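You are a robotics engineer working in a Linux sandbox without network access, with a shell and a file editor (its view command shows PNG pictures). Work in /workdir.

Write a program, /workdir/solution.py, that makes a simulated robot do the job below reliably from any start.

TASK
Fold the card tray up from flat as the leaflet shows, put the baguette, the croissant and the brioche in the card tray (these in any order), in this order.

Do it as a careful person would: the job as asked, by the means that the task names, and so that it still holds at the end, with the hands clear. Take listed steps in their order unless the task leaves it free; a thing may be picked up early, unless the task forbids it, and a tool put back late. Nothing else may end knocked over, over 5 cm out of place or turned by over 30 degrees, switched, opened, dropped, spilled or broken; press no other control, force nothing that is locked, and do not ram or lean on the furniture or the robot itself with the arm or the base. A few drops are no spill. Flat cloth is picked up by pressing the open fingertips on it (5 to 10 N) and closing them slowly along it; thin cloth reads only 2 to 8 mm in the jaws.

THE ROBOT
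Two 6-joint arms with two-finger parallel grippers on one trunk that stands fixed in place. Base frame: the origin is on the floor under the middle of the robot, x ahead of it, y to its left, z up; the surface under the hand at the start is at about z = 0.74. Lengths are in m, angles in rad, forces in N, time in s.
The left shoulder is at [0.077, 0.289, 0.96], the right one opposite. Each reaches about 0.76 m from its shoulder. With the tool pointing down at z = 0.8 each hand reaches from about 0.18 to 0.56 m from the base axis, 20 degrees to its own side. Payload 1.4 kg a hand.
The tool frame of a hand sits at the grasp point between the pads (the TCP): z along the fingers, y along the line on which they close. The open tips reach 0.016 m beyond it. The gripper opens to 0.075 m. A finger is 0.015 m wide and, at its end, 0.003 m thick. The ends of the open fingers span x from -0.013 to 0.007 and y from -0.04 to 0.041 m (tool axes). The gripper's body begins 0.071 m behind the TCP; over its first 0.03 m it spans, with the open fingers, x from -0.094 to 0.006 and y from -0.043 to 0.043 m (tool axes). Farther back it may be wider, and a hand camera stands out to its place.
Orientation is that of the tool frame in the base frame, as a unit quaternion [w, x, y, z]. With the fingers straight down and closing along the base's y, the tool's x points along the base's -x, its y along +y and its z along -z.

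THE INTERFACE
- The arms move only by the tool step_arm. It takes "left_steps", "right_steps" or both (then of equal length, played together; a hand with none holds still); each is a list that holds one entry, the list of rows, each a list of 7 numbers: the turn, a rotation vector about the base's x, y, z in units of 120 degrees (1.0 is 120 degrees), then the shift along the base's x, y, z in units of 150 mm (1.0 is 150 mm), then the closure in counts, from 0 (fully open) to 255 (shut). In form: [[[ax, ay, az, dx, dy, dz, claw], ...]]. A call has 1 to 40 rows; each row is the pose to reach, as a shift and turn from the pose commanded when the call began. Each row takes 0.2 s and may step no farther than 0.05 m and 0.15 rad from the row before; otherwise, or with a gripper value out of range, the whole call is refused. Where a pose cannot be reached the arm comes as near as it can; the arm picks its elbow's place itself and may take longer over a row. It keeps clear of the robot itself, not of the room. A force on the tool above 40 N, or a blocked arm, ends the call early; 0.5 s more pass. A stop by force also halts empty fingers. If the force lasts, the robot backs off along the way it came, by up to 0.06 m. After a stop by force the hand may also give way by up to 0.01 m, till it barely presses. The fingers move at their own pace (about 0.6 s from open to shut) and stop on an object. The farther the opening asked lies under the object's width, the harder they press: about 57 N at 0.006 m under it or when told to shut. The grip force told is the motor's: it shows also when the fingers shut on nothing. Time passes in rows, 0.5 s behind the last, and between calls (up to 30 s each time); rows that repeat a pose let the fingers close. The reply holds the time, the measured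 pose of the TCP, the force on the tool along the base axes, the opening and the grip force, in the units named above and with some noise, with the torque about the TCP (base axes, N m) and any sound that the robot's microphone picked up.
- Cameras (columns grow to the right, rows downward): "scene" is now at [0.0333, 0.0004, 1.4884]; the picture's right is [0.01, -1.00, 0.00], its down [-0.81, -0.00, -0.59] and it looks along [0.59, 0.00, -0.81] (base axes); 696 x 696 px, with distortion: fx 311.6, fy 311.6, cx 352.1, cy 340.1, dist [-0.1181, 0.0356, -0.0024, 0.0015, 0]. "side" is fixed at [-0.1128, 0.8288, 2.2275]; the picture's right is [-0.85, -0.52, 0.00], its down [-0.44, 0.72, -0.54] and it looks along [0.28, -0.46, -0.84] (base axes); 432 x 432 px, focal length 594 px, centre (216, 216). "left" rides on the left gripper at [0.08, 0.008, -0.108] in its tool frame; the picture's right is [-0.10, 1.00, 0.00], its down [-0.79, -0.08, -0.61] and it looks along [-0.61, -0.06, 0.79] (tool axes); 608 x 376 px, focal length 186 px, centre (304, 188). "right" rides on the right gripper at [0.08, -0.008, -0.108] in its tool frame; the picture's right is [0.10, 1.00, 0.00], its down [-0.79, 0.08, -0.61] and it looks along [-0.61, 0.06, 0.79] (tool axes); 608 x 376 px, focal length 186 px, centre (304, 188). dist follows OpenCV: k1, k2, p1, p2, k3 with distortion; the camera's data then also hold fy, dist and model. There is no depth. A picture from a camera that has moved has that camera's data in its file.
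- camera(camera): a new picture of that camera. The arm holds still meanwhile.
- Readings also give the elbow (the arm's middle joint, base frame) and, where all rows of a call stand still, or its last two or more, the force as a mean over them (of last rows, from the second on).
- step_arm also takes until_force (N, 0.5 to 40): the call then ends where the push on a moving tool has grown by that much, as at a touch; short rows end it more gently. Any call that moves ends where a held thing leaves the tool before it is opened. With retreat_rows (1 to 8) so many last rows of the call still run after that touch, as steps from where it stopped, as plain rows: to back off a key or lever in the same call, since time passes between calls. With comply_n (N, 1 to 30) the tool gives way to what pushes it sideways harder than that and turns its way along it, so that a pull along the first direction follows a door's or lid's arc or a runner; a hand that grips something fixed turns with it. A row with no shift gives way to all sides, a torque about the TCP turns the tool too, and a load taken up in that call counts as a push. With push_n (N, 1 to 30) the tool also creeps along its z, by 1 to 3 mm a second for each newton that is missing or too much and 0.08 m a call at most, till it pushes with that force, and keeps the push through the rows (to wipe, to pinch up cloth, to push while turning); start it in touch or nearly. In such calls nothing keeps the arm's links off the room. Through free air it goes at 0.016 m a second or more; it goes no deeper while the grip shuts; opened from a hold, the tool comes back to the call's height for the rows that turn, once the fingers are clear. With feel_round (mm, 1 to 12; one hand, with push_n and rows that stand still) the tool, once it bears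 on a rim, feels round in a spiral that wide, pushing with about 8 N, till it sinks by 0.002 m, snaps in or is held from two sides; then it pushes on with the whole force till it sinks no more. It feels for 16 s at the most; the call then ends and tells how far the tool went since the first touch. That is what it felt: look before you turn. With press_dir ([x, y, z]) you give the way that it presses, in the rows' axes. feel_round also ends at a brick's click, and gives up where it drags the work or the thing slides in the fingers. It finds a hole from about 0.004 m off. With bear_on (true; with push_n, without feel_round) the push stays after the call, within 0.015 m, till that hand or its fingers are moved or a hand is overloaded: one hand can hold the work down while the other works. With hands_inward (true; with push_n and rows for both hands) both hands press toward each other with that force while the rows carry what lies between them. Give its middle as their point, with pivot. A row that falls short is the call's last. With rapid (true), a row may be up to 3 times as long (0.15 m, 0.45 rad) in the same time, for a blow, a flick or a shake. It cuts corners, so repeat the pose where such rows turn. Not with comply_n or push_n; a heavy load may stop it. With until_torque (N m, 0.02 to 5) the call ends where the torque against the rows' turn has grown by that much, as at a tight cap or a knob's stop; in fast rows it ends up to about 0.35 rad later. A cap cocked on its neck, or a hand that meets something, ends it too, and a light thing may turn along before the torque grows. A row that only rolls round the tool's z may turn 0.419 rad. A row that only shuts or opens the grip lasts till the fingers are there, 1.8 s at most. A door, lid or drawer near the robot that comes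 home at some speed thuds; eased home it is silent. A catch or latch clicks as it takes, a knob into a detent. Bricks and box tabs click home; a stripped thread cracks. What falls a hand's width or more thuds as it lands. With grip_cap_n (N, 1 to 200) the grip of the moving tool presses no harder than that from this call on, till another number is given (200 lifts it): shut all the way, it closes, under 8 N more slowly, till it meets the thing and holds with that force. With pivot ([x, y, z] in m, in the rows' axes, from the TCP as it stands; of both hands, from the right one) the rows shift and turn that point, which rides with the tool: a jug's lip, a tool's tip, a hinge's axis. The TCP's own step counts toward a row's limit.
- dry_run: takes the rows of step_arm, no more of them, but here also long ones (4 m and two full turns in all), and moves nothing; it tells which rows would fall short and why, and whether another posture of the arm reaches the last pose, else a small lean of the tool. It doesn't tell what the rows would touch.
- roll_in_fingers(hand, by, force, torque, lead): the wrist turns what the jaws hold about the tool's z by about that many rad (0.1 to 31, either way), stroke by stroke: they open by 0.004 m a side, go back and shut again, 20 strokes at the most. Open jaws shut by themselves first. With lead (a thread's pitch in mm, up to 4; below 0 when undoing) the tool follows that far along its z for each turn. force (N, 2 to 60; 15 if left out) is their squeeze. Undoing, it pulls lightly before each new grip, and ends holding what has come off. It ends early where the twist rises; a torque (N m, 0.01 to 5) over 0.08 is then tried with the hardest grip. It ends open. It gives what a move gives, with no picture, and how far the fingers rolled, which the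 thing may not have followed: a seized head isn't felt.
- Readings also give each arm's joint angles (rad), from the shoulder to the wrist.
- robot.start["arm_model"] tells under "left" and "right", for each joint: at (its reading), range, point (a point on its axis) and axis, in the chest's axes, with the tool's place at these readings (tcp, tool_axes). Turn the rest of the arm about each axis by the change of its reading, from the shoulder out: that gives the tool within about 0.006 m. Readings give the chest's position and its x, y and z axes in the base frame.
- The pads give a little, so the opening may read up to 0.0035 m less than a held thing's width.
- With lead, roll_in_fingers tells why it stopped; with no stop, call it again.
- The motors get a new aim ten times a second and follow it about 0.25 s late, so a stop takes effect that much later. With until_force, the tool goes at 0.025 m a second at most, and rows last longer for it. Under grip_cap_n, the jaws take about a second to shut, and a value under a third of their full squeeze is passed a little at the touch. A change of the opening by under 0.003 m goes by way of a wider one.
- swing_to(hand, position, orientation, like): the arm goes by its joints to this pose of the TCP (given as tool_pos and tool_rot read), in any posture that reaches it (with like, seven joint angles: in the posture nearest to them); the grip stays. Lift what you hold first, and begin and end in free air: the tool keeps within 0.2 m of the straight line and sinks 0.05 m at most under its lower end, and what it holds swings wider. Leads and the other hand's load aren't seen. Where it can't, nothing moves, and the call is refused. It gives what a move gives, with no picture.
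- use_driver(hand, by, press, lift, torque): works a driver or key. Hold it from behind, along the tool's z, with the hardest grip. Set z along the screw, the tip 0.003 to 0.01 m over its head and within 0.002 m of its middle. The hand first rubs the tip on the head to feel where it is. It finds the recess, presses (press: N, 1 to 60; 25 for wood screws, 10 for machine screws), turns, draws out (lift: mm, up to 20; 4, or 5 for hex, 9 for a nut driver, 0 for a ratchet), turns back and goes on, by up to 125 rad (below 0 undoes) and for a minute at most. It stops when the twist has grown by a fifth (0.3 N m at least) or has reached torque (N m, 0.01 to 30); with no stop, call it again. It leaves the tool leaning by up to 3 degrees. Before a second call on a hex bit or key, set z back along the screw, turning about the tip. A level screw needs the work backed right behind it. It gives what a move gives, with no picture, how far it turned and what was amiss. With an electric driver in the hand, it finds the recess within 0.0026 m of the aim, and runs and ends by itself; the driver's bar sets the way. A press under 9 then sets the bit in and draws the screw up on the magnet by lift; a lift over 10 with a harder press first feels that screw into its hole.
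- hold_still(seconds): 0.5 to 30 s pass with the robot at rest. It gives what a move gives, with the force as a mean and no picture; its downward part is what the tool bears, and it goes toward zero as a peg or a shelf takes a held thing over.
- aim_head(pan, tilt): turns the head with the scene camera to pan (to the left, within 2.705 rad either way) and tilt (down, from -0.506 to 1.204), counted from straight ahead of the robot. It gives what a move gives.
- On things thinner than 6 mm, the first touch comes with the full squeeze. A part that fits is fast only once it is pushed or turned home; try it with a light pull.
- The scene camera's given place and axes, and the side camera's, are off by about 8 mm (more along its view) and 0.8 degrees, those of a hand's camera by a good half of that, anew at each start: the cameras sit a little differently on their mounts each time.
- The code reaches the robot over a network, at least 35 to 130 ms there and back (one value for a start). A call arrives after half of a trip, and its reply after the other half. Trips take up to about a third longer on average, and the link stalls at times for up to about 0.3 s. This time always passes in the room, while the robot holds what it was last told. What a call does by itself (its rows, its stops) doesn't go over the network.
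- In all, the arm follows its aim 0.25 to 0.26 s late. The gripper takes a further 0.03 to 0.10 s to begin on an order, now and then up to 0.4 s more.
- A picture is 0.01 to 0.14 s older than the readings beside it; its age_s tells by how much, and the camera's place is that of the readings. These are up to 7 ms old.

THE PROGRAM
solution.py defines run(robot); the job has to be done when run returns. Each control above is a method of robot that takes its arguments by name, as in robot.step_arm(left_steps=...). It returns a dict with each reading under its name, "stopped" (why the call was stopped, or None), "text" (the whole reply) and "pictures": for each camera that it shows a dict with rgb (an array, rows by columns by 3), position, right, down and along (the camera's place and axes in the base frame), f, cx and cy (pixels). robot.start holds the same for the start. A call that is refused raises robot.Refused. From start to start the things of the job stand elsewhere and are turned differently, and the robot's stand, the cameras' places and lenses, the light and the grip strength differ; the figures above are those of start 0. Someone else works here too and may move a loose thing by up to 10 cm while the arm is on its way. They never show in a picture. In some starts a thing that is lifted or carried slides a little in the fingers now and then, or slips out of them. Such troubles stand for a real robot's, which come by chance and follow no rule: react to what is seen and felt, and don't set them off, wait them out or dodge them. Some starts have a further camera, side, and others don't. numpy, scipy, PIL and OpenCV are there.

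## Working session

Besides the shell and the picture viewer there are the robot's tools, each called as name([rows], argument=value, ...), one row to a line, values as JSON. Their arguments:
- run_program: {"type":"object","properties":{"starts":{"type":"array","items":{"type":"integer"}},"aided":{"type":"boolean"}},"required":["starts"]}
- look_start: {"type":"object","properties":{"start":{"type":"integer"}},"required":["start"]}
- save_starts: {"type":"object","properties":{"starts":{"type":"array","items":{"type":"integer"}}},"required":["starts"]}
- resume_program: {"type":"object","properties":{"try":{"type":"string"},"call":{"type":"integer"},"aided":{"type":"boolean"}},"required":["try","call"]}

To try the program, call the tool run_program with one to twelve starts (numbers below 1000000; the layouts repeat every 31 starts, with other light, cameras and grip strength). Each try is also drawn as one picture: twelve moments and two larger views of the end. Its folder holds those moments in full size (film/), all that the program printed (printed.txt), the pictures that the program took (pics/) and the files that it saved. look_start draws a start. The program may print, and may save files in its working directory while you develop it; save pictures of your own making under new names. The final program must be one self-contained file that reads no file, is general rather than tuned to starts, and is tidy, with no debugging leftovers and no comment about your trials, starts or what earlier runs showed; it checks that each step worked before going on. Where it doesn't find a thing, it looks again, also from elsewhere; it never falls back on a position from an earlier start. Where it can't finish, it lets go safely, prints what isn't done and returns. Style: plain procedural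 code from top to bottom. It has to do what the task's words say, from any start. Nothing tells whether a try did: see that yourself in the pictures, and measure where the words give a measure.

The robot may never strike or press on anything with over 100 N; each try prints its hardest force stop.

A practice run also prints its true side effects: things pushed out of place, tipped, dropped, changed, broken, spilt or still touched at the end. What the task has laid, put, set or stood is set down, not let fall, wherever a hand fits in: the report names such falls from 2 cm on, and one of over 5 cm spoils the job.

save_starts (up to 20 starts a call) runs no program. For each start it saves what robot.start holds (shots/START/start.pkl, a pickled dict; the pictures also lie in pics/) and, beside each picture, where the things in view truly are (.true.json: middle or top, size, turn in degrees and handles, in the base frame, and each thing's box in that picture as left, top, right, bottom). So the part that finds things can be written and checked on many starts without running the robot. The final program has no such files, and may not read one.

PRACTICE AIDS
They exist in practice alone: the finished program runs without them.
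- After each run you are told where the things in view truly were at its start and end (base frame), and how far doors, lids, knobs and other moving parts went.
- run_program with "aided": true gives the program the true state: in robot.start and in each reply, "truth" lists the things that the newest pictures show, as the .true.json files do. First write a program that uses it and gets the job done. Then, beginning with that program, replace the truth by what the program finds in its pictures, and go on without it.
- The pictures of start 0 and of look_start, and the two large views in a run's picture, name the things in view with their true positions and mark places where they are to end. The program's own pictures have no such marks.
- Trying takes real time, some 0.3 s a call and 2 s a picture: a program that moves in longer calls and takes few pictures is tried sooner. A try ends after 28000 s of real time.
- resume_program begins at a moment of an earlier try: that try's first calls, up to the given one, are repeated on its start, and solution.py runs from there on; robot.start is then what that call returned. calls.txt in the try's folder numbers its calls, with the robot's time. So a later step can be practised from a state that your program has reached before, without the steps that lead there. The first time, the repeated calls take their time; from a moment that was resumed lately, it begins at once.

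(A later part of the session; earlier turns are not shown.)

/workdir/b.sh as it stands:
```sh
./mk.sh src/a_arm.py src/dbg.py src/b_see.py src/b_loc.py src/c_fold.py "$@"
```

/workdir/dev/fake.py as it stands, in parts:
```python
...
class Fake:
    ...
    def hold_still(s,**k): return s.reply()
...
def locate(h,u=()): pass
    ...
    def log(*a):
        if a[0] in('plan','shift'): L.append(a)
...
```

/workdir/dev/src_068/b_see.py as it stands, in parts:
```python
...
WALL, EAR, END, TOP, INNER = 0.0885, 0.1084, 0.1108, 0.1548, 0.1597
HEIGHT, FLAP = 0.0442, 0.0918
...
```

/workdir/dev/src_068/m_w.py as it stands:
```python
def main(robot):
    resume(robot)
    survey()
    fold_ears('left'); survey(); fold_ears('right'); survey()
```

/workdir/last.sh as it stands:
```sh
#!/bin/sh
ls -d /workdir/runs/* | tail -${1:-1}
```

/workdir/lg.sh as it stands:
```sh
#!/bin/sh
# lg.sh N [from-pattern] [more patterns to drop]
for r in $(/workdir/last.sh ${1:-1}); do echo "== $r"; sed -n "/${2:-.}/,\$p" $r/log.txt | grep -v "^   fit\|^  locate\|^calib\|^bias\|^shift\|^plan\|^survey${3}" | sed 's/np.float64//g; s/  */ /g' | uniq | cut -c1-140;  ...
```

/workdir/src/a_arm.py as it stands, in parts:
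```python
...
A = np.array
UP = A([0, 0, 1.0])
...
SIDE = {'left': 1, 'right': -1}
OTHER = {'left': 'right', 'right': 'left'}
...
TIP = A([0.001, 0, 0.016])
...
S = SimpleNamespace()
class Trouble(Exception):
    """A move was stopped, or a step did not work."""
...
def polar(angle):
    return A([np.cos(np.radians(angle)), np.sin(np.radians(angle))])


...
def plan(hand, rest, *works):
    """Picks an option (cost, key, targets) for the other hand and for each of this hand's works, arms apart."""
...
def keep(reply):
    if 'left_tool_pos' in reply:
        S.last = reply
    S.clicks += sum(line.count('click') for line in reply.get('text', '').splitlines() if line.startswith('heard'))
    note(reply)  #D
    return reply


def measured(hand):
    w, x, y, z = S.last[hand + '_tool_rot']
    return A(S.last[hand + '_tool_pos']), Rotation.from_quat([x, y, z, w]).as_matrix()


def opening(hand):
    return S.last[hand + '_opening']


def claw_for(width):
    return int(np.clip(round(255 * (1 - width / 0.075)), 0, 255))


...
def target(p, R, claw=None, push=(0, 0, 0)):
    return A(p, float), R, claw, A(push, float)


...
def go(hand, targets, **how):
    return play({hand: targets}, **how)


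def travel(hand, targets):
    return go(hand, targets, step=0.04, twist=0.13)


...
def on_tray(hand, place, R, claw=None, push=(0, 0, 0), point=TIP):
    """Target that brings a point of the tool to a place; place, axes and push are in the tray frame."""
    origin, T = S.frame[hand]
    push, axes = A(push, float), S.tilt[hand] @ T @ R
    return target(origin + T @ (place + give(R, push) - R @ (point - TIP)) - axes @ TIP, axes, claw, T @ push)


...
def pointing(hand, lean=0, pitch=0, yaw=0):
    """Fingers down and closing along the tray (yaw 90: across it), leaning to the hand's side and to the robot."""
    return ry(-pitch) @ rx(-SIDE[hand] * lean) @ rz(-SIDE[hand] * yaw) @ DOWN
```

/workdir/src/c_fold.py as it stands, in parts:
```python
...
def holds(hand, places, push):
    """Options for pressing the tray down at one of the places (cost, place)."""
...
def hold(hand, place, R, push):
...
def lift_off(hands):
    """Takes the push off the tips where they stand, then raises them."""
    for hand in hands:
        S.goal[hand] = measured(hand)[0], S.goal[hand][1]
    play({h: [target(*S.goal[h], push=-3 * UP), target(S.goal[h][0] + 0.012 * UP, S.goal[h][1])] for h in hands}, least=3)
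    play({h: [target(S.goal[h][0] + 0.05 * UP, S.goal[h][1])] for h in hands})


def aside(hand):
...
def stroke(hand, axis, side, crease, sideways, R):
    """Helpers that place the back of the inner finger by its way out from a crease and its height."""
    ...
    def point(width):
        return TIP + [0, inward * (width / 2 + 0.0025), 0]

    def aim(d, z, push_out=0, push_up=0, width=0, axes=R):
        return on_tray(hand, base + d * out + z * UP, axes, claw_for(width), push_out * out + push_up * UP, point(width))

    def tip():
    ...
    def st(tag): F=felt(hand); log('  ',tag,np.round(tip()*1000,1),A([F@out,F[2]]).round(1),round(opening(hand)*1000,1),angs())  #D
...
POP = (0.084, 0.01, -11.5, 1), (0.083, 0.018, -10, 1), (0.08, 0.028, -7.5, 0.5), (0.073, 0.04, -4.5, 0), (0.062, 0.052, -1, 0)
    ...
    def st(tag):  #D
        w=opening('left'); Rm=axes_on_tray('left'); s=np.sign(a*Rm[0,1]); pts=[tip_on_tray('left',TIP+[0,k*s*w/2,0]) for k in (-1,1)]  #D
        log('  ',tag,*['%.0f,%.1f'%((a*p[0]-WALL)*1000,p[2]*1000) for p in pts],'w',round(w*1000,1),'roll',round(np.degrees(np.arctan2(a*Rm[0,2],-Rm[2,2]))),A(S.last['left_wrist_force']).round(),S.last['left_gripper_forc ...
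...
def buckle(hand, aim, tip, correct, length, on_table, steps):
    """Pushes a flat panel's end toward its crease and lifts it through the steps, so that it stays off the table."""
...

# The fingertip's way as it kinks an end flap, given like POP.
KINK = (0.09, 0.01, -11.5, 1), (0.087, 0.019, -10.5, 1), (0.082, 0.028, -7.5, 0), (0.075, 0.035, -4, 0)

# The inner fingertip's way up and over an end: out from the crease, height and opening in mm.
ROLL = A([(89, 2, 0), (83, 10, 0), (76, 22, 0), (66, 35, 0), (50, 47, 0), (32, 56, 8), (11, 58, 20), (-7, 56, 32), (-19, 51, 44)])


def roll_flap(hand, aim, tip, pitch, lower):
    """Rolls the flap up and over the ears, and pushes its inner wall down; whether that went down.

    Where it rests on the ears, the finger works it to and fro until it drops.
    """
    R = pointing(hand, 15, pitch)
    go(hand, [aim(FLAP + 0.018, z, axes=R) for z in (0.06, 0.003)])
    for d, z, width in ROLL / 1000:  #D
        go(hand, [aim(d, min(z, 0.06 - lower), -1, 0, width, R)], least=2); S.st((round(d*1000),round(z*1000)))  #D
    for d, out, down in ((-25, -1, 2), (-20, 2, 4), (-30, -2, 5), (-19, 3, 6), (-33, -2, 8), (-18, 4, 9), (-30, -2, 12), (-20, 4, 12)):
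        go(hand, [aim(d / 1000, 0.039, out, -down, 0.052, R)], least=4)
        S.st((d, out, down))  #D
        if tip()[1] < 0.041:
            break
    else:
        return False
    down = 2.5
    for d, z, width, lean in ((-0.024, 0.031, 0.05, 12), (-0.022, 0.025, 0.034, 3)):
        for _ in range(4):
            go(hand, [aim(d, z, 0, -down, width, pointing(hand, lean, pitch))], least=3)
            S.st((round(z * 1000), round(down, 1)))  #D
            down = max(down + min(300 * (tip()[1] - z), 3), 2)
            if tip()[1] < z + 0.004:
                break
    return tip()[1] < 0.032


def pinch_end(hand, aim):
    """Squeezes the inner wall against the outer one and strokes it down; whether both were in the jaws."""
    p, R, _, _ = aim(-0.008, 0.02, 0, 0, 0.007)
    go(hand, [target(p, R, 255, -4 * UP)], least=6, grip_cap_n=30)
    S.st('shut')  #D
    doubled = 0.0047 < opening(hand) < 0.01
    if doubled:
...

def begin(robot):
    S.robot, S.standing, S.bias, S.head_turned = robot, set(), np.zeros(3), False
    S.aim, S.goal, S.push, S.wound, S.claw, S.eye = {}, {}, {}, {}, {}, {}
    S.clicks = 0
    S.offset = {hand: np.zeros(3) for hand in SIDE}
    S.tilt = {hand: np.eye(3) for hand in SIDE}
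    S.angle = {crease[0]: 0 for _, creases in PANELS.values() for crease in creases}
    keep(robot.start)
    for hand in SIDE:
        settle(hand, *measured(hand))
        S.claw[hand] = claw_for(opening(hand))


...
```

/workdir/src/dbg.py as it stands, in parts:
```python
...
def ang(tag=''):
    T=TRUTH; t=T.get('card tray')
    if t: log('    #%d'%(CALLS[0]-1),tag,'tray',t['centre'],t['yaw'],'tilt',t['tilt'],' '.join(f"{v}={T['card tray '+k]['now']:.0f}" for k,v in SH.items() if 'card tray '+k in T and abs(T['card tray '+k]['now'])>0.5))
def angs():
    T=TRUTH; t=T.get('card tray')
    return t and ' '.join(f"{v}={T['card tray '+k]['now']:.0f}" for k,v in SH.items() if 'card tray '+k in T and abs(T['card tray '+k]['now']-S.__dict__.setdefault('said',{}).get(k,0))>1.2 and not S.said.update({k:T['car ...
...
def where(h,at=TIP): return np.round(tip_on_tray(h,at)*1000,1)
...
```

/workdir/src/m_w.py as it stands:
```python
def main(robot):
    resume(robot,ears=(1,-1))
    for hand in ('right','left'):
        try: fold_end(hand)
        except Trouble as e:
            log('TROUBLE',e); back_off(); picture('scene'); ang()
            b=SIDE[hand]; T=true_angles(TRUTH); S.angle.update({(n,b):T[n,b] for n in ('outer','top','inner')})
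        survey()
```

```bash
cd /workdir && ls runs/073_start20/pics runs/073_start20/film; python3 -c "
import cv2
a=cv2.imread('runs/074_start1/pics/367_right.png'); b=cv2.imread('runs/074_start1/pics/373_left.png')
import numpy as np
cv2.imwrite('v/t.png',cv2.resize(np.vstack([a,b]),None,fx=1.6,fy=1.6,interpolation=cv2.INTER_CUBIC))"
```

```text
runs/073_start20/film:
00_412s.png
01_413s.png
02_415s.png
03_438s.png
04_462s.png
05_487s.png
06_501s.png
07_507s.png
08_536s.png
09_565s.png
10_593s.png
11_593s.png

runs/073_start20/pics:
267_scene.json
267_scene.png
271_scene.json
271_scene.png
274_left.json
274_left.png
276_left.json
276_left.png
278_left.json
278_left.png
283_left.json
283_left.png
290_right.json
290_right.png
293_right.json
293_right.png
295_right.json
295_right.png
304_right.json
304_right.png
326_right.json
326_right.png
339_scene.json
339_scene.png
342_scene.json
342_scene.png
347_right.json
347_right.png
353_left.json
353_left.png
363_left.json
363_left.png
390_left.json
390_left.png
402_scene.json
402_scene.png
```

View /workdir/v/t.png

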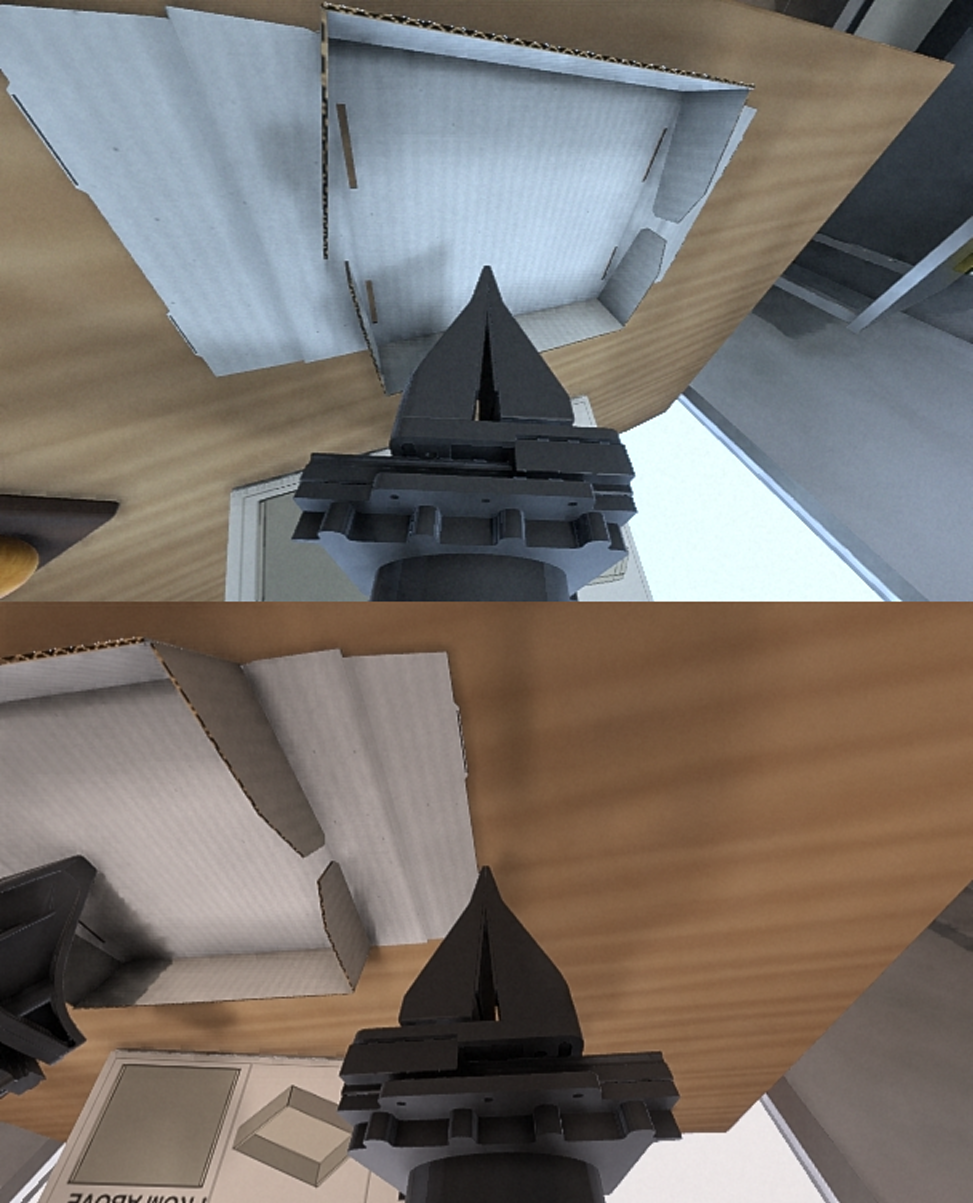

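```bash
cd /workdir && grep -n "LFe\|^plan\|^hold" runs/074_start11/log.txt | sed 's/np.float64//g; s/  */ /g' | cut -c1-150 | sed -n 5,32p; for s in 1 2 11; do echo $s; grep -n "^survey" -A1 runs/074_start$s/log.txt | grep "#" | grep "RBe.*LBe" | head -1 | cut -c1-140; grep -n "camera" runs/074_start$s/calls.txt | grep scene | cut -c1-60 | tr '\n' ';'; echo; done
```

```text
38: rise [58.3 52.1] [-0.1 3.3] 0.0 LFe=10
41: rolled 7,5.2 29,33.0 w 35.3 roll 52 [-7. 2. 1.] 44.7 18.0 F=52 LFe=15
42: shut 5,3.5 39,4.2 w 34.4 roll 1 [-4. 0. 4.] 45.4 17.3 F=22 LFe=12
43: rolled 6,3.2 28,30.2 w 34.4 roll 52 [-8. 2. 2.] 44.8 19.0 F=72 LFe=13 Lo=-4
44: shut 8,4.2 24,4.3 w 16.5 roll 0 [-1. 0. 1.] 3.3 17.1 F=65 LFe=1 Lo=0
45: rolled 4,3.5 5,4.3 w 1.1 roll 49 [-7. 2. 0.] 56.8 16.2 F=139 RFe=-2 LFe=-0 Lo=-2
46: round -2,9.4 22,10.0 w 24.1 roll 1 [ 3. 1. -2.] 0.7 17.2 F=66 RFe=-1 LFe=3 Lo=0
48: held -5,3.4 -4,4.4 w 1.1 roll 57 [-8. 3. 2.] 56.8 16.5 F=146 RFe=-21 LFe=-22
49: up -20,77.8 10,77.1 w 30.0 roll -1 [-0. -2. -3.] 0.1 17.6 F=86 RFe=-9 LFe=-4
53: #72 tray [0.367, 0.147, 0.741] -93.0 tilt 0 F=86 RFe=-9 RBe=1 LFe=-4 Ro=1 Rt=1
55: #72 tray [0.367, 0.147, 0.741] -93.0 tilt 0 F=86 RFe=-9 RBe=1 LFe=-4 Ro=1 Rt=1
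56:plan 1.11 [ 0. -0.14 0.001] [ 15. -10. 4.]
64: #84 tray [0.386, 0.146, 0.741] -92.0 tilt 0 F=86 RFe=-9 RBe=1 LFe=-4 Rt=1
66: #84 tray [0.386, 0.146, 0.741] -92.0 tilt 0 F=86 RFe=-9 RBe=1 LFe=-4 Rt=1
70: #85 tray [0.386, 0.146, 0.741] -92.0 tilt 0 F=86 RFe=-9 RBe=1 LFe=-4 Rt=1
71:plan -0.08 [ 0.02 -0.09 0.001] [25. 0. 0.]
75:hold [ 16.5 -92.1 -1.1] [2.1, -0.3, 18.4]
98: #131 tray [0.383, 0.148, 0.741] -91.0 tilt 0 F=86 B=85 RFe=-9 RBe=-6 LFe=-4 Ro=1 Rt=1
100: #131 tray [0.383, 0.148, 0.741] -91.0 tilt 0 F=86 B=85 RFe=-9 RBe=-6 LFe=-4 Ro=1 Rt=1
104: #132 tray [0.383, 0.148, 0.741] -91.0 tilt 0 F=86 B=85 RFe=-9 RBe=-6 LFe=-4 Ro=1 Rt=1
105:plan 0.29 [ 0. -0.06 0.001] [25. 0. 0.]
111:hold [ -1.5 -61.9 -0.4] [1.3, 0.4, 11.0]
121: ear [-89.4 177. 13.9] [-3.1, -0.1, 1.5] LFe=5
122: ear [-68.4 171.9 15.9] [-7.9, 4.2, 6.8] F=93 LFe=31
123: ear [-73.6 98.5 25.4] F=90 LFe=90
126: #159 tray [0.392, 0.133, 0.741] -93.0 tilt 0 F=86 B=81 RFe=-8 RBe=-6 LFe=48 LBe=83 Ro=1 Rt=1
130: #162 tray [0.392, 0.133, 0.741] -93.0 tilt 0 F=86 B=81 RFe=-8 RBe=-6 LFe=48 LBe=83 Ro=1 Rt=1
131:plan 0.3 [0. 0.03 0.001] [-25. 0. 0.]
1
97-    #130  tray [0.398, 0.121, 0.741] -93.0 tilt 0 F=84 B=84 RFe=-5 RBe=-5 LFe=3 LBe=8

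2
54-    #75  tray [0.368, 0.156, 0.741] 92.0 tilt 0 B=83 RBe=5 LFe=1 LBe=-1 Lo=1

11
130-    #162  tray [0.392, 0.133, 0.741] -93.0 tilt 0 F=86 B=81 RFe=-8 RBe=-6 LFe=48 LBe=83 Ro=1 Rt=1
```

```bash
cd /workdir && sed -n 105,158p runs/074_start11/log.txt | sed 's/np.float64//g; s/  */ /g' | grep -v "^ *\[\|^$" | cut -c1-170; head -3 runs/074_start1/calls.txt | cut -c1-200; for s in 1 2 11; do grep  "scene" runs/074_start$s/calls.txt | cut -c1-14 | tr '\n' ';'; echo; done
```

```text
plan 0.29 [ 0. -0.06 0.001] [25. 0. 0.]
 fit 247 296 0.006 [ 0. -0.2 0.1] [ 6.1 -9.3 -11.2] [2. 0.]
 locate right [0.3776 0.1561 0.7522] [ 4.2 0.3 -1.4]
hold [ -1.5 -61.9 -0.4] [1.3, 0.4, 11.0]
 fit 147 172 0.004 [-0.2 -0.1 -0.6] [-1.1 -1.6 -0.2] [-0. 0.]
 locate left [0.3847 0.1483 0.7412] [ 2.2 -1. -1.2]
 ear [128.3 169.6 14.3] [-0.9, -0.7, 2.9] 
 ear [ 87.3 177.4 8.9] [5.5, 0.0, -3.0] LBe=22
 ear [ 42.5 160.4 14. ] [4.8, 0.7, -2.4] B=91 LBe=52
 ear [66. 57.6 20.3] B=81 LBe=164
 fit 262 369 0.007 [ 0.3 -0. 0.4] [-2.1 -2.3 1.3] [-3. -1. -1.]
 locate left [0.3868 0.1506 0.7398] [ 1.9 -1. -1.6]
 ear [-133.7 168.7 11.3] [-0.3, -0.7, 3.0] LBe=83
 ear [-89.4 177. 13.9] [-3.1, -0.1, 1.5] LFe=5
 ear [-68.4 171.9 15.9] [-7.9, 4.2, 6.8] F=93 LFe=31
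 ear [-73.6 98.5 25.4] F=90 LFe=90
 fit 219 262 0.004 [-0.1 0.4 2.1] [-6.2 13.2 -1.7] [-4. 2. -1. 0.]
 locate right [0.3836 0.1428 0.7538] [ 4.3 -0.1 -3.4]
 #159 tray [0.392, 0.133, 0.741] -93.0 tilt 0 F=86 B=81 RFe=-8 RBe=-6 LFe=48 LBe=83 Ro=1 Rt=1
 fit 295 334 0.005 [ 0.1 -0.1 0.2] [31.7 -0.6 -2.8] [-2. 1. 2. 1.]
walls 86 83
survey [0.3934 0.1324 0.741 ] -3.2 edge 0.201 board (array([ 0.3725, -0.2375]), 29)
 #162 tray [0.392, 0.133, 0.741] -93.0 tilt 0 F=86 B=81 RFe=-8 RBe=-6 LFe=48 LBe=83 Ro=1 Rt=1
plan 0.3 [0. 0.03 0.001] [-25. 0. 0.]
 fit 295 346 0.016 [0.9 0.5 0.3] [1.7 1.6 1.7] [-2. 1. -3. 5.]
 locate left [0.3916 0.1308 0.7393] [ 1. -1.4 -1.9]
hold [-0.9 32.2 0. ] [2.4, -0.7, 9.5]
 fit 107 144 0.003 [ 0.6 0.2 -1.3] [ 4.1 -10.4 -5.1] [-4. 0. 0. 0.]
 locate right [0.3899 0.1429 0.7461] [ 3.6 -0.2 -2.2]
 ear [ 128.4 -166.4 15. ] [-1.1, -0.8, 1.5] F=86 LFe=48
 ear [ 87.8 -180.7 6.5] [6.7, 2.9, -1.4] B=87 RBe=18
 ear [ 42.1 -162.4 12.1] [5.3, 2.8, -2.3] B=91 RBe=49
 ear [ 67.3 -54.4 24.3] B=81 RBe=166
 fit 299 411 0.001 [-0.4 -0.1 0.4] [-1.9 2.2 -1.3] [ 0. -4. 0. 3. 3.]
 locate right [0.3917 0.1406 0.7474] [ 4.1 -0.2 -2.5]
 ear [-130.2 -170.5 11. ] [0.0, 0.6, 2.7] RBe=85
 ear [ -89.4 -177.9 13.8] [-2.7, -2.4, 2.1] RFe=11
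 ear [ -44.1 -158.7 19.6] [-4.1, -3.6, 1.6] F=89 RFe=54
 ear [-64.3 -56.3 19.3] F=85 RFe=153
 fit 279 313 0.016 [-0. 0.3 -0.3] [-1.2 -1.6 -0.4] [-3. -1. -3. -2. 0. -1.]
 locate left [0.3929 0.1324 0.7397] [ 1. -1.7 -1.5]
 #189 tray [0.392, 0.133, 0.741] -93.0 tilt 0 F=85 B=80 RFe=78 RBe=85 LFe=47 LBe=83 Rt=1
 fit 366 398 0.0 [-0.1 -0.2 0.1] [29.6 1.6 -2.3] [ -3. -0. 4. 0. 2. -10.]
walls 85 82
survey [0.3928 0.1325 0.741 ] -3.1 edge 0.201 board (array([ 0.375 , -0.2375]), 29)
 #192 tray [0.392, 0.133, 0.741] -93.0 tilt 0 F=85 B=80 RFe=78 RBe=85 LFe=47 LBe=83 Rt=1
plan 0.05 [0. 0.03 0.001] [-25. 0. 0.]
 fit 315 336 0.014 [ 0. -0.1 0.5] [1.3 1.7 2.1] [-3. -1. -3. -2. 5. 0.]
1 1.9 s swing_to
2 2.9 s swing_to
3 3.0 s camera
```

```bash
cd /workdir && for s in 1 2 11; do ls runs/074_start$s/pics | grep "scene.png" | tr '\n' ' '; echo; done; grep -c . runs/074_start1/calls.txt; grep -n "^survey" -A1 runs/074_start1/log.txt | grep "#" | cut -c1-130;  grep -n "^survey" -A1 runs/074_start2/log.txt | grep "#" | cut -c1-130
```

```text
000_scene.png 003_scene.png 036_scene.png 037_scene.png 102_scene.png 118_scene.png 119_scene.png 172_scene.png 187_scene.png 188_scene.png 224_scene.png 260_scene.png 361_scene.png 362_scene.png 468_scene.png 469_scene.png 
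000_scene.png 003_scene.png 036_scene.png 037_scene.png 101_scene.png 117_scene.png 118_scene.png 176_scene.png 177_scene.png 213_scene.png 249_scene.png 350_scene.png 351_scene.png 451_scene.png 452_scene.png 
000_scene.png 003_scene.png 036_scene.png 037_scene.png 097_scene.png 113_scene.png 114_scene.png 172_scene.png 173_scene.png 209_scene.png 245_scene.png 361_scene.png 362_scene.png 462_scene.png 463_scene.png 
423
4-    #3  tray [0.413, 0.098, 0.741] -84.0 tilt 0 
20-    #28  tray [0.364, 0.107, 0.741] -88.0 tilt 0 
26-    #29  tray [0.364, 0.107, 0.741] -88.0 tilt 0 
54-    #75  tray [0.358, 0.106, 0.741] -85.0 tilt 0 F=85 RFe=-5 RBe=1 LFe=3
65-    #87  tray [0.387, 0.109, 0.741] -88.0 tilt 0 F=85 RFe=-5 LFe=3
71-    #88  tray [0.387, 0.109, 0.741] -88.0 tilt 0 F=85 RFe=-5 LFe=3
97-    #130  tray [0.398, 0.121, 0.741] -93.0 tilt 0 F=84 B=84 RFe=-5 RBe=-5 LFe=3 LBe=8
108-    #142  tray [0.382, 0.11, 0.741] -89.0 tilt 0 F=84 B=84 RFe=-5 RBe=-5 LFe=3 LBe=8
114-    #143  tray [0.382, 0.11, 0.741] -89.0 tilt 0 F=84 B=84 RFe=-5 RBe=-5 LFe=3 LBe=8
140-    #173  tray [0.389, 0.106, 0.741] -92.0 tilt 0 F=81 B=80 RFe=-5 RBe=-6 LFe=84 LBe=84
166-    #203  tray [0.389, 0.106, 0.741] -92.0 tilt 0 F=83 B=79 RFe=79 RBe=85 LFe=84 LBe=84
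244-    #298  tray [0.388, 0.105, 0.741] -92.0 tilt 0 F=83 B=85 RFe=79 RBe=85 LFe=84 LBe=84 Rt=2 Ri=-1
328-    #399  tray [0.388, 0.107, 0.741] -92.0 tilt 0 F=83 B=82 RFe=79 RBe=84 LFe=84 LBe=84 Rt=2 Ri=-1 Lo=51 Lt=23 Li=25
4-    #3  tray [0.482, 0.202, 0.741] 85.0 tilt 0 
20-    #28  tray [0.368, 0.156, 0.741] 91.0 tilt 0 
26-    #29  tray [0.368, 0.156, 0.741] 91.0 tilt 0 
54-    #75  tray [0.368, 0.156, 0.741] 92.0 tilt 0 B=83 RBe=5 LFe=1 LBe=-1 Lo=1
65-    #87  tray [0.387, 0.154, 0.741] 90.0 tilt 0 B=83 RBe=5 LFe=1 LBe=-1
71-    #88  tray [0.387, 0.154, 0.741] 90.0 tilt 0 B=83 RBe=5 LFe=1 LBe=-1
99-    #134  tray [0.392, 0.166, 0.741] 88.0 tilt 0 F=83 B=83 RFe=9 RBe=6 LFe=-11 LBe=-1
105-    #135  tray [0.392, 0.166, 0.741] 88.0 tilt 0 F=83 B=83 RFe=9 RBe=6 LFe=-11 LBe=-1
131-    #165  tray [0.393, 0.166, 0.741] 87.0 tilt 0 F=78 B=84 RFe=83 RBe=82 LFe=-11 LBe=-1
157-    #195  tray [0.393, 0.166, 0.741] 87.0 tilt 0 F=77 B=80 RFe=83 RBe=82 LFe=82 LBe=80
235-    #290  tray [0.392, 0.165, 0.741] 88.0 tilt 0 F=84 B=79 RFe=83 RBe=82 LFe=82 LBe=74 Lo=1 Lt=-1 Li=-1
313-    #385  tray [0.391, 0.165, 0.741] 88.0 tilt 0 F=80 B=79 RFe=83 RBe=82 LFe=82 LBe=74 Ro=3 Rt=87 Ri=4 Lo=1 Lt=-1 Li=-1
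```

```bash
cd /workdir && cp -r src dev/src_074 && python3 - <<'E'
s=open('src/c_fold.py').read()
a=s.index("# The fingertip's way as it kinks an end flap"); b=s.index("def begin(robot):")
new='''# The fingertip's way as it kinks an end flap, given like POP.
KINK = (0.09, 0.01, -11.5, 1), (0.087, 0.019, -10.5, 1), (0.082, 0.028, -8, 0), (0.07, 0.038, -5, 0)

# The inner fingertip's way over an end that stands half up: out from the crease, height and opening in mm.
ROLL = A([(66, 60, 0), (35, 62, 0), (12, 63, 20), (-6, 61, 46), (-18, 56, 48), (-24, 48, 38)])


def raise_flap(hand, aim, pitch, lean):
    """Scoops the kinked flap up between the jaws and pulls it upright; whether it was in the jaws."""
    def pad(d, z, width, out=0, up=0, tilt=lean):
        return aim(d, z, out, up, width, pointing(hand, tilt, pitch), outer=True)

    def arc(angle, out=0):
        return pad(*(HEIGHT * polar(angle) + [0, 0.02]), 0, out, 0, 0)

    go(hand, [pad(FLAP + 0.018, z, 0.03) for z in (0.06, 0.006)])
    go(hand, [pad(FLAP + 0.012, 0.001, 0.03, 0, -1)], least=3)
    for d, z in ((0.085, 0.001), (0.065, 0.003), (0.056, 0.025)):
        go(hand, [pad(d, z, 0.03, -2.5)], least=3)
        S.st(('scoop', d))  #D
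    go(hand, [pad(0.054, 0.025, 0, -1)], least=6, grip_cap_n=50)
    S.st('grip')  #D
    held = 0.0007 < opening(hand) < 0.012
    if held:
        for angle, out in ((10, -1), (30, -1), (50, -1.5), (70, -2), (92, -3)):
            go(hand, [arc(angle, out)], least=2)
            S.st(('arc', angle))  #D
        keep(S.robot.hold_still(seconds=4))
        go(hand, [arc(70), arc(50)], least=2)
        S.st('back')  #D
    go(hand, [target(*S.goal[hand], claw_for(0.024))], least=3)
    go(hand, [pad(0.045, 0.1, 0.024, tilt=0)])
    S.st('free')  #D
    return held


def roll_flap(hand, aim, tip, pitch, lean):
    """Pushes the flap over the ears and its inner wall down, the outer finger backing it; whether that went down.

    Where it rests on the ears, the finger works it to and fro until it drops.
    """
    R = pointing(hand, lean, pitch)
    go(hand, [aim(0.075, 0.1, axes=R)])
    for d, z, width in ROLL / 1000:  #D
        go(hand, [aim(d, z, -1, 0, width, R)], least=2); S.st((round(d*1000),round(z*1000)))  #D
    for d, out, down in ((-24, 0, 2), (-22, 1, 4), (-17, 3, 5), (-25, -1, 7), (-17, 4, 9), (-25, -1, 12), (-18, 4, 14)):
        go(hand, [aim(d / 1000, 0.036, out, -down, 0.031, pointing(hand, 0.6 * lean, pitch))], least=4)
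        S.st((d, out, down))  #D
        if tip()[1] < 0.038:
            break
    else:
        return False
    for _ in range(4):
        if tip()[1] < 0.028:
            break
        go(hand, [aim(-0.022, 0.025, 0.5, -down, 0.027, pointing(hand, 3, pitch))], least=3)
        S.st((25, down))  #D
        down += 2.5
    return tip()[1] < 0.033


def pinch_end(hand, aim):
    """Squeezes the inner wall against the outer one, first midway, then at its foot; whether both were in the jaws."""
    def squeeze(z, down, force):
        p, R, _, _ = aim(-0.008, z, 0, 0, 0.007)
        go(hand, [target(p, R, 255, -down * UP)], least=6, grip_cap_n=force)
        S.st(('shut', z))  #D

    squeeze(0.02, 4, 40)
    doubled = 0.0047 < opening(hand) < 0.02
    if doubled:
        go(hand, [aim(-0.018, 0.02, 0, 0, 0.022)], least=3)
        S.st('eased')  #D
        go(hand, [aim(-0.018, 0.004, 0, -3, 0.022)], least=4)
        S.st('low')  #D
        squeeze(0.004, 3, 55)
        doubled = 0.0047 < opening(hand) < 0.01
        go(hand, [target(*S.goal[hand], 255, -3 * UP)], least=3, grip_cap_n=10)
        go(hand, [target(*S.goal[hand], 255, -12 * UP)], least=4)
        S.st('pressed')  #D
    p, R = measured(hand)[0], S.goal[hand][1]
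    go(hand, [target(p, R, 255, -2 * UP)], least=3)
    go(hand, [target(p, R, claw_for(opening(hand) + 0.02))], least=3, grip_cap_n=50)
    S.st('open')  #D
    go(hand, [aim(-0.017, 0.09, width=0.027)])
    S.st('up')  #D
    return doubled


def press_ridge(hand):
    """Presses on the top of an end, which clicks its tabs home."""
    R, ridge = pointing(hand, 0, 0, 90), A([0, SIDE[hand] * 0.1085, 0.045])
    travel(hand, [on_tray(hand, ridge + 0.05 * UP, R, 60)])
    go(hand, [on_tray(hand, ridge + 0.005 * UP, R)], least=4)
    go(hand, [on_tray(hand, ridge, R, push=-14 * UP)], ramp=2)
    log('ridge', where(hand), angs())  #D
    lift_off([hand])


def fold_end(hand):
    b = SIDE[hand]
    scoops, rolls = [], []
    for pitch, lean in product((0, 10, 20, 30), (20, 12, 5)):
        aim, R = stroke(hand, 1, b, END, 0.005, pointing(hand, 0, pitch))[0], pointing(hand, lean, pitch)
        scoops.append((pitch / 40 + (20 - lean) / 20, (pitch, lean), [
            aim(0.11, 0.05), aim(0.11, 0, width=0.03, axes=R, outer=True), aim(0, 0.064, -3), aim(-0.008, 0.004, 0, -3, 0.007)]))
    for pitch, lean in product((0, 10, 20, 30), (28, 22, 15)):
        aim = stroke(hand, 1, b, END, 0.005, pointing(hand, lean, pitch))[0]
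        rolls.append((pitch / 40 + (28 - lean) / 20, (pitch, lean), [aim(0.07, 0.06), aim(-0.025, 0.036, -1, -8, 0.031)]))
    places = [(abs(u - 0.03) * 8, (0, -b * u)) for u in (0.01, 0.03, 0.05)]
    grip, scoop, roll = plan(hand, holds(OTHER[hand], places, (0, b * 4, -18)), scoops, rolls)
    log(scoop, roll)  #D
    aim, tip, correct = stroke(hand, 1, b, END, 0.005, pointing(hand, 0, scoop[0]))
    aside(hand)
    hold(OTHER[hand], *grip)
    travel(hand, [aim(0.1, 0.11), aim(0.1, 0.05)])
    locate(hand)
    S.clicks = 0
    for _ in range(4):
        buckle(hand, aim, tip, correct, FLAP, True, KINK)
        if raise_flap(hand, aim, *scoop):
            break
    else:
        raise Trouble('an end flap does not come up')
    for _ in range(3):
        if roll_flap(hand, aim, tip, *roll) and pinch_end(hand, aim):
            break
        go(hand, [aim(tip()[0], 0.1, width=opening(hand))])
        S.st('again')  #D
    else:
        raise Trouble('an end does not roll over')
    aside(hand)
    lift_off([OTHER[hand]])
    if S.clicks < 2:
        aside(OTHER[hand])
        press_ridge(hand)
    log('CLICKS', S.clicks); ang()  #D
    if S.clicks < 2:
        raise Trouble('the tabs of an end have not clicked home')
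    S.angle.update({(name, b): 90 for name in ('outer', 'top', 'inner')})


'''
s=s[:a]+new+s[b:]
old='''    def aim(d, z, push_out=0, push_up=0, width=0, axes=R):
        return on_tray(hand, base + d * out + z * UP, axes, claw_for(width), push_out * out + push_up * UP, point(width))
'''
assert old in s
s=s.replace(old,'''    def aim(d, z, push_out=0, push_up=0, width=0, axes=R, outer=False):
        return on_tray(hand, base + d * out + z * UP, axes, claw_for(width), push_out * out + push_up * UP,
                       TIP - [0, inward * width / 2, 0] if outer else point(width))
''')
open('src/c_fold.py','w').write(s)
E
./b.sh src/m_w.py; python3 -c "import solution"; cat dev/fake.py | head -50
```

```text
# dry run of the motion code against a perfect arm: catches slips of the pen and planning failures
import sys,pickle; exec(open('/workdir/solution.py').read())
class Fake:
    Refused=Exception
    def __init__(s,k): s.start=pickle.load(open(f'/workdir/shots/{k}/start.pkl','rb')); s.n=0; s.t=0
    def reply(s):
        r=dict(stopped=None,text=''); s.n+=1
        for h in SIDE:
            p,R=S.goal[h]; x,y,z,w=Rotation.from_matrix(R).as_quat(); r.update({h+'_tool_pos':p,h+'_tool_rot':[w,x,y,z],h+'_opening':0.075*(1-S.claw[h]/255),h+"_wrist_force":[0,0,0],h+"_gripper_force":0})
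        return r
    def step_arm(s,**k): s.t+=0.5+0.2*len([v for n,v in k.items() if 'steps' in n][0][0]); return s.reply()
    def swing_to(s,**k): return s.reply()
    def dry_run(s,**k): return dict(text="")
    def hold_still(s,**k): return s.reply()
    def aim_head(s,**k): return s.reply()
    def camera(s,camera): return dict(pictures={camera:dict(s.start['pictures'][camera])})
def locate(h,u=()): pass
def roll_flap(*a): return True
def raise_wall(*a): return True
def pinch_end(*a): S.clicks=2; return True
def tip_up_wall(*a): pass
def calibrate(h): S.eye[h]=0
def flush(): pass
def dump(*a): pass
_s=survey
def survey():
    if not hasattr(S,'frame'): _s()
    else: S.tray=S.frame['left']; S.frame['right']=S.tray
    for h in SIDE: park(h)
if __name__=='__main__':
    def log(*a):
        if a[0] in('plan','shift'): L.append(a)
    for k in list(map(int,sys.argv[1:])) or range(31):
        L=[]; S.__dict__.clear(); f=Fake(k); print(k,end=' '); run(f); print('edge %.2f'%S.edge,np.round(S.tray[0][:2],2),[float(a[1]) for a in L if a[0]=='plan'],f.n,round(f.t))
```

resume_program(try="071_start20", call=223, aided=true)

```text
start 20: the program ran to its end; ended at 557 s after 110 calls; force stops 0; side effects: none; picture: runs/075_start20/film.png
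truly, at the start (base frame, m): card tray middle [0.389, 0.123, 0.741], turned -83.0 degrees; baguette middle [0.581, -0.311, 0.77], turned 173.0 degrees; card tray inside top [0.393, 0.123, 0.742], turned -83.0 degrees; croissant middle [0.407, -0.291, 0.771], turned 173.0 degrees; brioche middle [0.499, -0.271, 0.78], turned 173.0 degrees; card tray front wall middle [0.279, 0.109, 0.741], turned to 0.0 degrees (shut 90.0, open 0.0); card tray right front ear middle [0.3, -0.038, 0.741], turned to 0.0 degrees (shut 90.0, open 0.0); wooden bread board middle [0.494, -0.301, 0.746], turned 173.0 degrees; card tray right outer wall middle [0.406, -0.009, 0.741], turned to 0.0 degrees (shut 90.0, open 0.0); card tray right wall top middle [0.409, -0.033, 0.741], turned to 0.0 degrees (shut 90.0, open 0.0); card tray right inner wall middle [0.412, -0.057, 0.741], turned to 0.0 degrees (shut 90.0, open 0.0); card tray left front ear middle [0.262, 0.256, 0.741], turned to 0.0 degrees (shut 90.0, open 0.0); card tray left outer wall middle [0.372, 0.255, 0.741], turned to 0.0 degrees (shut 90.0, open 0.0); card tray left wall top middle [0.369, 0.279, 0.741], turned to 0.0 degrees (shut 90.0, open 0.0); card tray back wall middle [0.499, 0.137, 0.741], turned to 0.0 degrees (shut 90.0, open 0.0); card tray right back ear middle [0.516, -0.01, 0.741], turned to 0.0 degrees (shut 90.0, open 0.0)
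truly, at the end (base frame, m): card tray middle [0.392, 0.109, 0.741], turned -92.0 degrees; baguette middle [0.581, -0.311, 0.77], turned 173.0 degrees; card tray inside top [0.396, 0.108, 0.742], turned -92.0 degrees; croissant middle [0.407, -0.291, 0.771], turned 173.0 degrees; brioche middle [0.499, -0.271, 0.78], turned 173.0 degrees; card tray left inner wall middle [0.398, 0.29, 0.741], turned to 0.4 degrees (shut 90.0, open 0.0); card tray left front ear middle [0.342, 0.222, 0.769], turned to 85.8 degrees (shut 90.0, open 0.0); card tray left wall top middle [0.398, 0.266, 0.741], turned to 0.3 degrees (shut 90.0, open 0.0); card tray left outer wall middle [0.397, 0.241, 0.741], turned to 0.0 degrees (shut 90.0, open 0.0); wooden bread board middle [0.494, -0.301, 0.746], turned 173.0 degrees; card tray left back ear middle [0.45, 0.22, 0.769], turned to 82.8 degrees (shut 90.0, open 0.0); card tray front wall middle [0.3, 0.112, 0.763], turned to 78.6 degrees (shut 90.0, open 0.0)
truly, parts that move: card tray front wall turns from 90 (shut) to 0 (open) degrees: 0 at the start, 0 to 81.6 on the way, 78.6 at the end; card tray right front ear turns from 90 (shut) to 0 (open) degrees: 0 at the start, 0 to 143.9 on the way, 82.7 at the end; card tray right outer wall turns from 90 (shut) to 0 (open) degrees: 0 at the start, 0 to 106.4 on the way, 61.2 at the end; card tray right wall top turns from 90 (shut) to 0 (open) degrees: 0 at the start, 0 to 68 on the way, 37.4 at the end; card tray right inner wall turns from 90 (shut) to 0 (open) degrees: 0 at the start, -6 to 21.7 on the way, 2.4 at the end; card tray left front ear turns from 90 (shut) to 0 (open) degrees: 0 at the start, 0 to 85.9 on the way, 85.8 at the end; card tray left outer wall turns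 from 90 (shut) to 0 (open) degrees: 0 at the start, 0 to 0 on the way, 0 at the end; card tray left wall top turns from 90 (shut) to 0 (open) degrees: 0 at the start, 0 to 0.3 on the way, 0.3 at the end
```

```bash
cd /workdir; ./lg.sh 1 '^hold'
```

```text
== /workdir/runs/075_start20
hold [-1.1 51.5 1.5] [0.2, 4.3, 18.1]
 down [107.4 -0.5] [-0. -5.7] 0.0 F=82 B=83 RFe=81 RBe=82 LFe=86 LBe=83
 meet [90. -0.1] [-4. -3.9] 0.0 
 push [90.2 0. ] [-6.7 -4.2] 0.0 
 lift [89.4 5.3] [-11.6 3. ] 0.0 Rt=3 Ri=3
 rise [65.2 41.3] [-4.1 -0.8] 0.0 Rt=43 Ri=22
 free [99.3 77.4] [0.3 3.1] 0.0 Rt=17 Ri=6
 ('scoop', 0.085) [52.2 15.8] [-1.6 -1.3] 30.2 
 ('scoop', 0.065) [41.2 18.4] [-4. -3.9] 30.2 Rt=28 Ri=12
 ('scoop', 0.056) [27.6 34.1] [-1.9 0.8] 30.2 Ro=5 Rt=40 Ri=18
 grip [48.9 23.6] [0.1 1.8] 1.1 Ro=8 Rt=44
 ('arc', 10) [41.2 31.3] [-0.5 -2.6] 1.1 Ro=15 Rt=55
 ('arc', 30) [37.9 40.4] [-0.8 1.4] 1.1 Ro=27 Rt=47 Ri=16
 ('arc', 50) [27. 53.3] [-0.8 -0.4] 1.1 Ro=48 Rt=32 Ri=9
 ('arc', 70) [14.1 61.5] [-1.8 0. ] 1.1 F=80 RFe=85 RBe=86 Ro=67 Rt=20 Ri=4
 ('arc', 92) [-2.5 64.9] [-2.9 -0.4] 1.1 RFe=89 RBe=89 Ro=88 Rt=7 Ri=-5
 back [29.5 53.1] [-0.5 -0.4] 1.1 RFe=81 RBe=82 Ro=47 Rt=37 Ri=7
 free [18.9 97.1] [0.5 2.7] 24.1 Ro=49 Rt=24 Ri=2
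 (66, 60) [64.8 60.3] [-1.4 -1.7] 0.0 
 (35, 62) [31.8 65.6] [-0.6 -0.9] 0.0 Ro=54
 (12, 63) [ 9.8 66.4] [-1.3 -1.4] 20.2 RFe=86 RBe=86 Ro=71 Rt=26
 (-6, 61) [-8.1 65.9] [-1.9 -2.2] 46.1 RFe=88 RBe=89 Ro=84 Rt=31 Ri=4
 (-18, 56) [-19.6 61.7] [-2. -2.5] 47.9 RFe=93 RBe=94 Ro=91 Rt=38 Ri=6
 (-24, 48) [-24.6 54.2] [-2.8 -3.3] 37.8 B=82 RFe=118 RBe=122 Ro=95 Rt=48 Ri=9
 (-24, 0, 2) [-31.9 46.8] [ 0.5 -5.4] 31.0 F=74 B=75 RFe=139 RBe=140 Ro=106 Rt=52 Ri=11
 (-22, 1, 4) [-30.1 46.2] [ 1.2 -4.9] 31.0 Ri=14
 (-17, 3, 5) [-28.7 45.8] [ 4.2 -4.5] 31.3 
 (-25, -1, 7) [-31.1 45.7] [ -1. -10.5] 31.0 RFe=141
 (-17, 4, 9) [-28.5 45.1] [ 5.2 -8.5] 31.3 RBe=142 Rt=54
 (-25, -1, 12) [-31.5 44.9] [ -1.1 -16. ] 31.0 F=76 RFe=143 RBe=143
 (-18, 4, 14) [-28.9 44.7] [ 5.1 -13.2] 31.7 
 again [-32.7 106.2] [ 0.3 -1.6] 31.7 F=73 B=74 RFe=82 RBe=82 Ro=61 Rt=30 Ri=2
 (66, 60) [65.3 59.7] [-1.1 -1.6] 0.0 
 (35, 62) [31.9 65.3] [-0.4 -0.7] 0.0 
 (12, 63) [ 8.9 66.4] [-1. -1.1] 20.2 RFe=83 Ro=71
 (-6, 61) [-9.1 66.4] [-1.1 -1.7] 46.1 RFe=91 RBe=90 Ro=84 Rt=33
 (-18, 56) [-21.1 62. ] [-1.7 -2.4] 47.9 F=74 RFe=101 RBe=101 Ro=93 Rt=37 Ri=4
 (-24, 48) [-25.8 55.1] [-2.7 -3.5] 37.8 B=75 RFe=117 RBe=118 Ro=98 Rt=44 Ri=6
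 (-24, 0, 2) [-31.5 46.5] [ 0.4 -6.1] 31.0 RFe=138 RBe=138 Ro=105 Rt=54 Ri=11
 (-22, 1, 4) [-29.6 46.1] [ 1.4 -4.3] 31.0 Ri=13
 (-17, 3, 5) [-28.7 45.9] [ 4.5 -4.4] 31.3 
 (-25, -1, 7) [-31.5 45.7] [ -1. -10.5] 31.0 F=75 RFe=140 RBe=140
 (-17, 4, 9) [-28.5 45.4] [ 5.1 -8.7] 31.7 
 (-25, -1, 12) [-31.5 45.3] [ -1.2 -15.8] 31.0 B=76 RFe=142 RBe=142 Rt=56
 (-18, 4, 14) [-29.2 44.6] [ 5.1 -13.3] 31.7 
 again [-35.1 107.1] [ 1.2 -1.4] 31.7 F=74 B=74 RFe=82 RBe=83 Ro=62 Rt=31 Ri=2
 (66, 60) [66. 60.9] [-1.8 -2.2] 0.0 RFe=81 RBe=82 Ro=60
 (35, 62) [32. 66.] [-0.7 -1.3] 0.0 
 (12, 63) [ 9.3 66.9] [-1.4 -1.7] 20.2 RFe=84 RBe=84 Ro=70
 (-6, 61) [-8.5 66.1] [-1.2 -1.6] 46.1 RFe=90 RBe=90 Ro=84 Rt=34
 (-18, 56) [-20.1 61.3] [-2.1 -2.4] 47.9 RFe=100 RBe=99 Ro=93 Rt=39 Ri=4
 (-24, 48) [-26.2 54.6] [-2.1 -2.6] 37.8 F=76 B=76 RFe=118 RBe=118 Ro=97 Rt=47 Ri=6
 (-24, 0, 2) [-29.9 47.1] [ 0.2 -6. ] 31.0 RFe=132 RBe=133 Ro=102 Rt=60 Ri=10
 (-22, 1, 4) [-27.9 47.1] [ 0.7 -4.8] 31.3 
 (-17, 3, 5) [-26.3 46.5] [ 3.4 -5.8] 31.3 F=77 Ro=100 Rt=62
 (-25, -1, 7) [-28.6 46.4] [ -1.4 -10.7] 31.0 B=77
 (-17, 4, 9) [-26.2 46.1] [ 4.6 -9.5] 31.7 Rt=65 Ri=7
 (-25, -1, 12) [-28.6 45.9] [ -1.5 -16.6] 31.0 
 (-18, 4, 14) [-26.2 45.8] [ 4.4 -13.9] 31.7 Rt=68 Ri=5
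 again [-31. 105.8] [ 1.1 -1.3] 31.0 F=79 B=79 RFe=83 RBe=83 Ro=62 Rt=37 Ri=2
TROUBLE an end does not roll over
 #96 tray [0.392, 0.109, 0.741] -92.0 tilt 0 F=79 B=79 RFe=83 RBe=83 LFe=86 LBe=83 Ro=61 Rt=37 Ri=2
walls 40 85
 #99 tray [0.392, 0.109, 0.741] -92.0 tilt 0 F=79 B=79 RFe=83 RBe=83 LFe=86 LBe=83 Ro=61 Rt=37 Ri=2
TROUBLE the two hands cannot both reach the tray
 #102 tray [0.392, 0.109, 0.741] -92.0 tilt 0 F=79 B=79 RFe=83 RBe=83 LFe=86 LBe=83 Ro=61 Rt=37 Ri=2
walls 41 85
 #105 tray [0.392, 0.109, 0.741] -92.0 tilt 0 F=79 B=79 RFe=83 RBe=83 LFe=86 LBe=83 Ro=61 Rt=37 Ri=2
```

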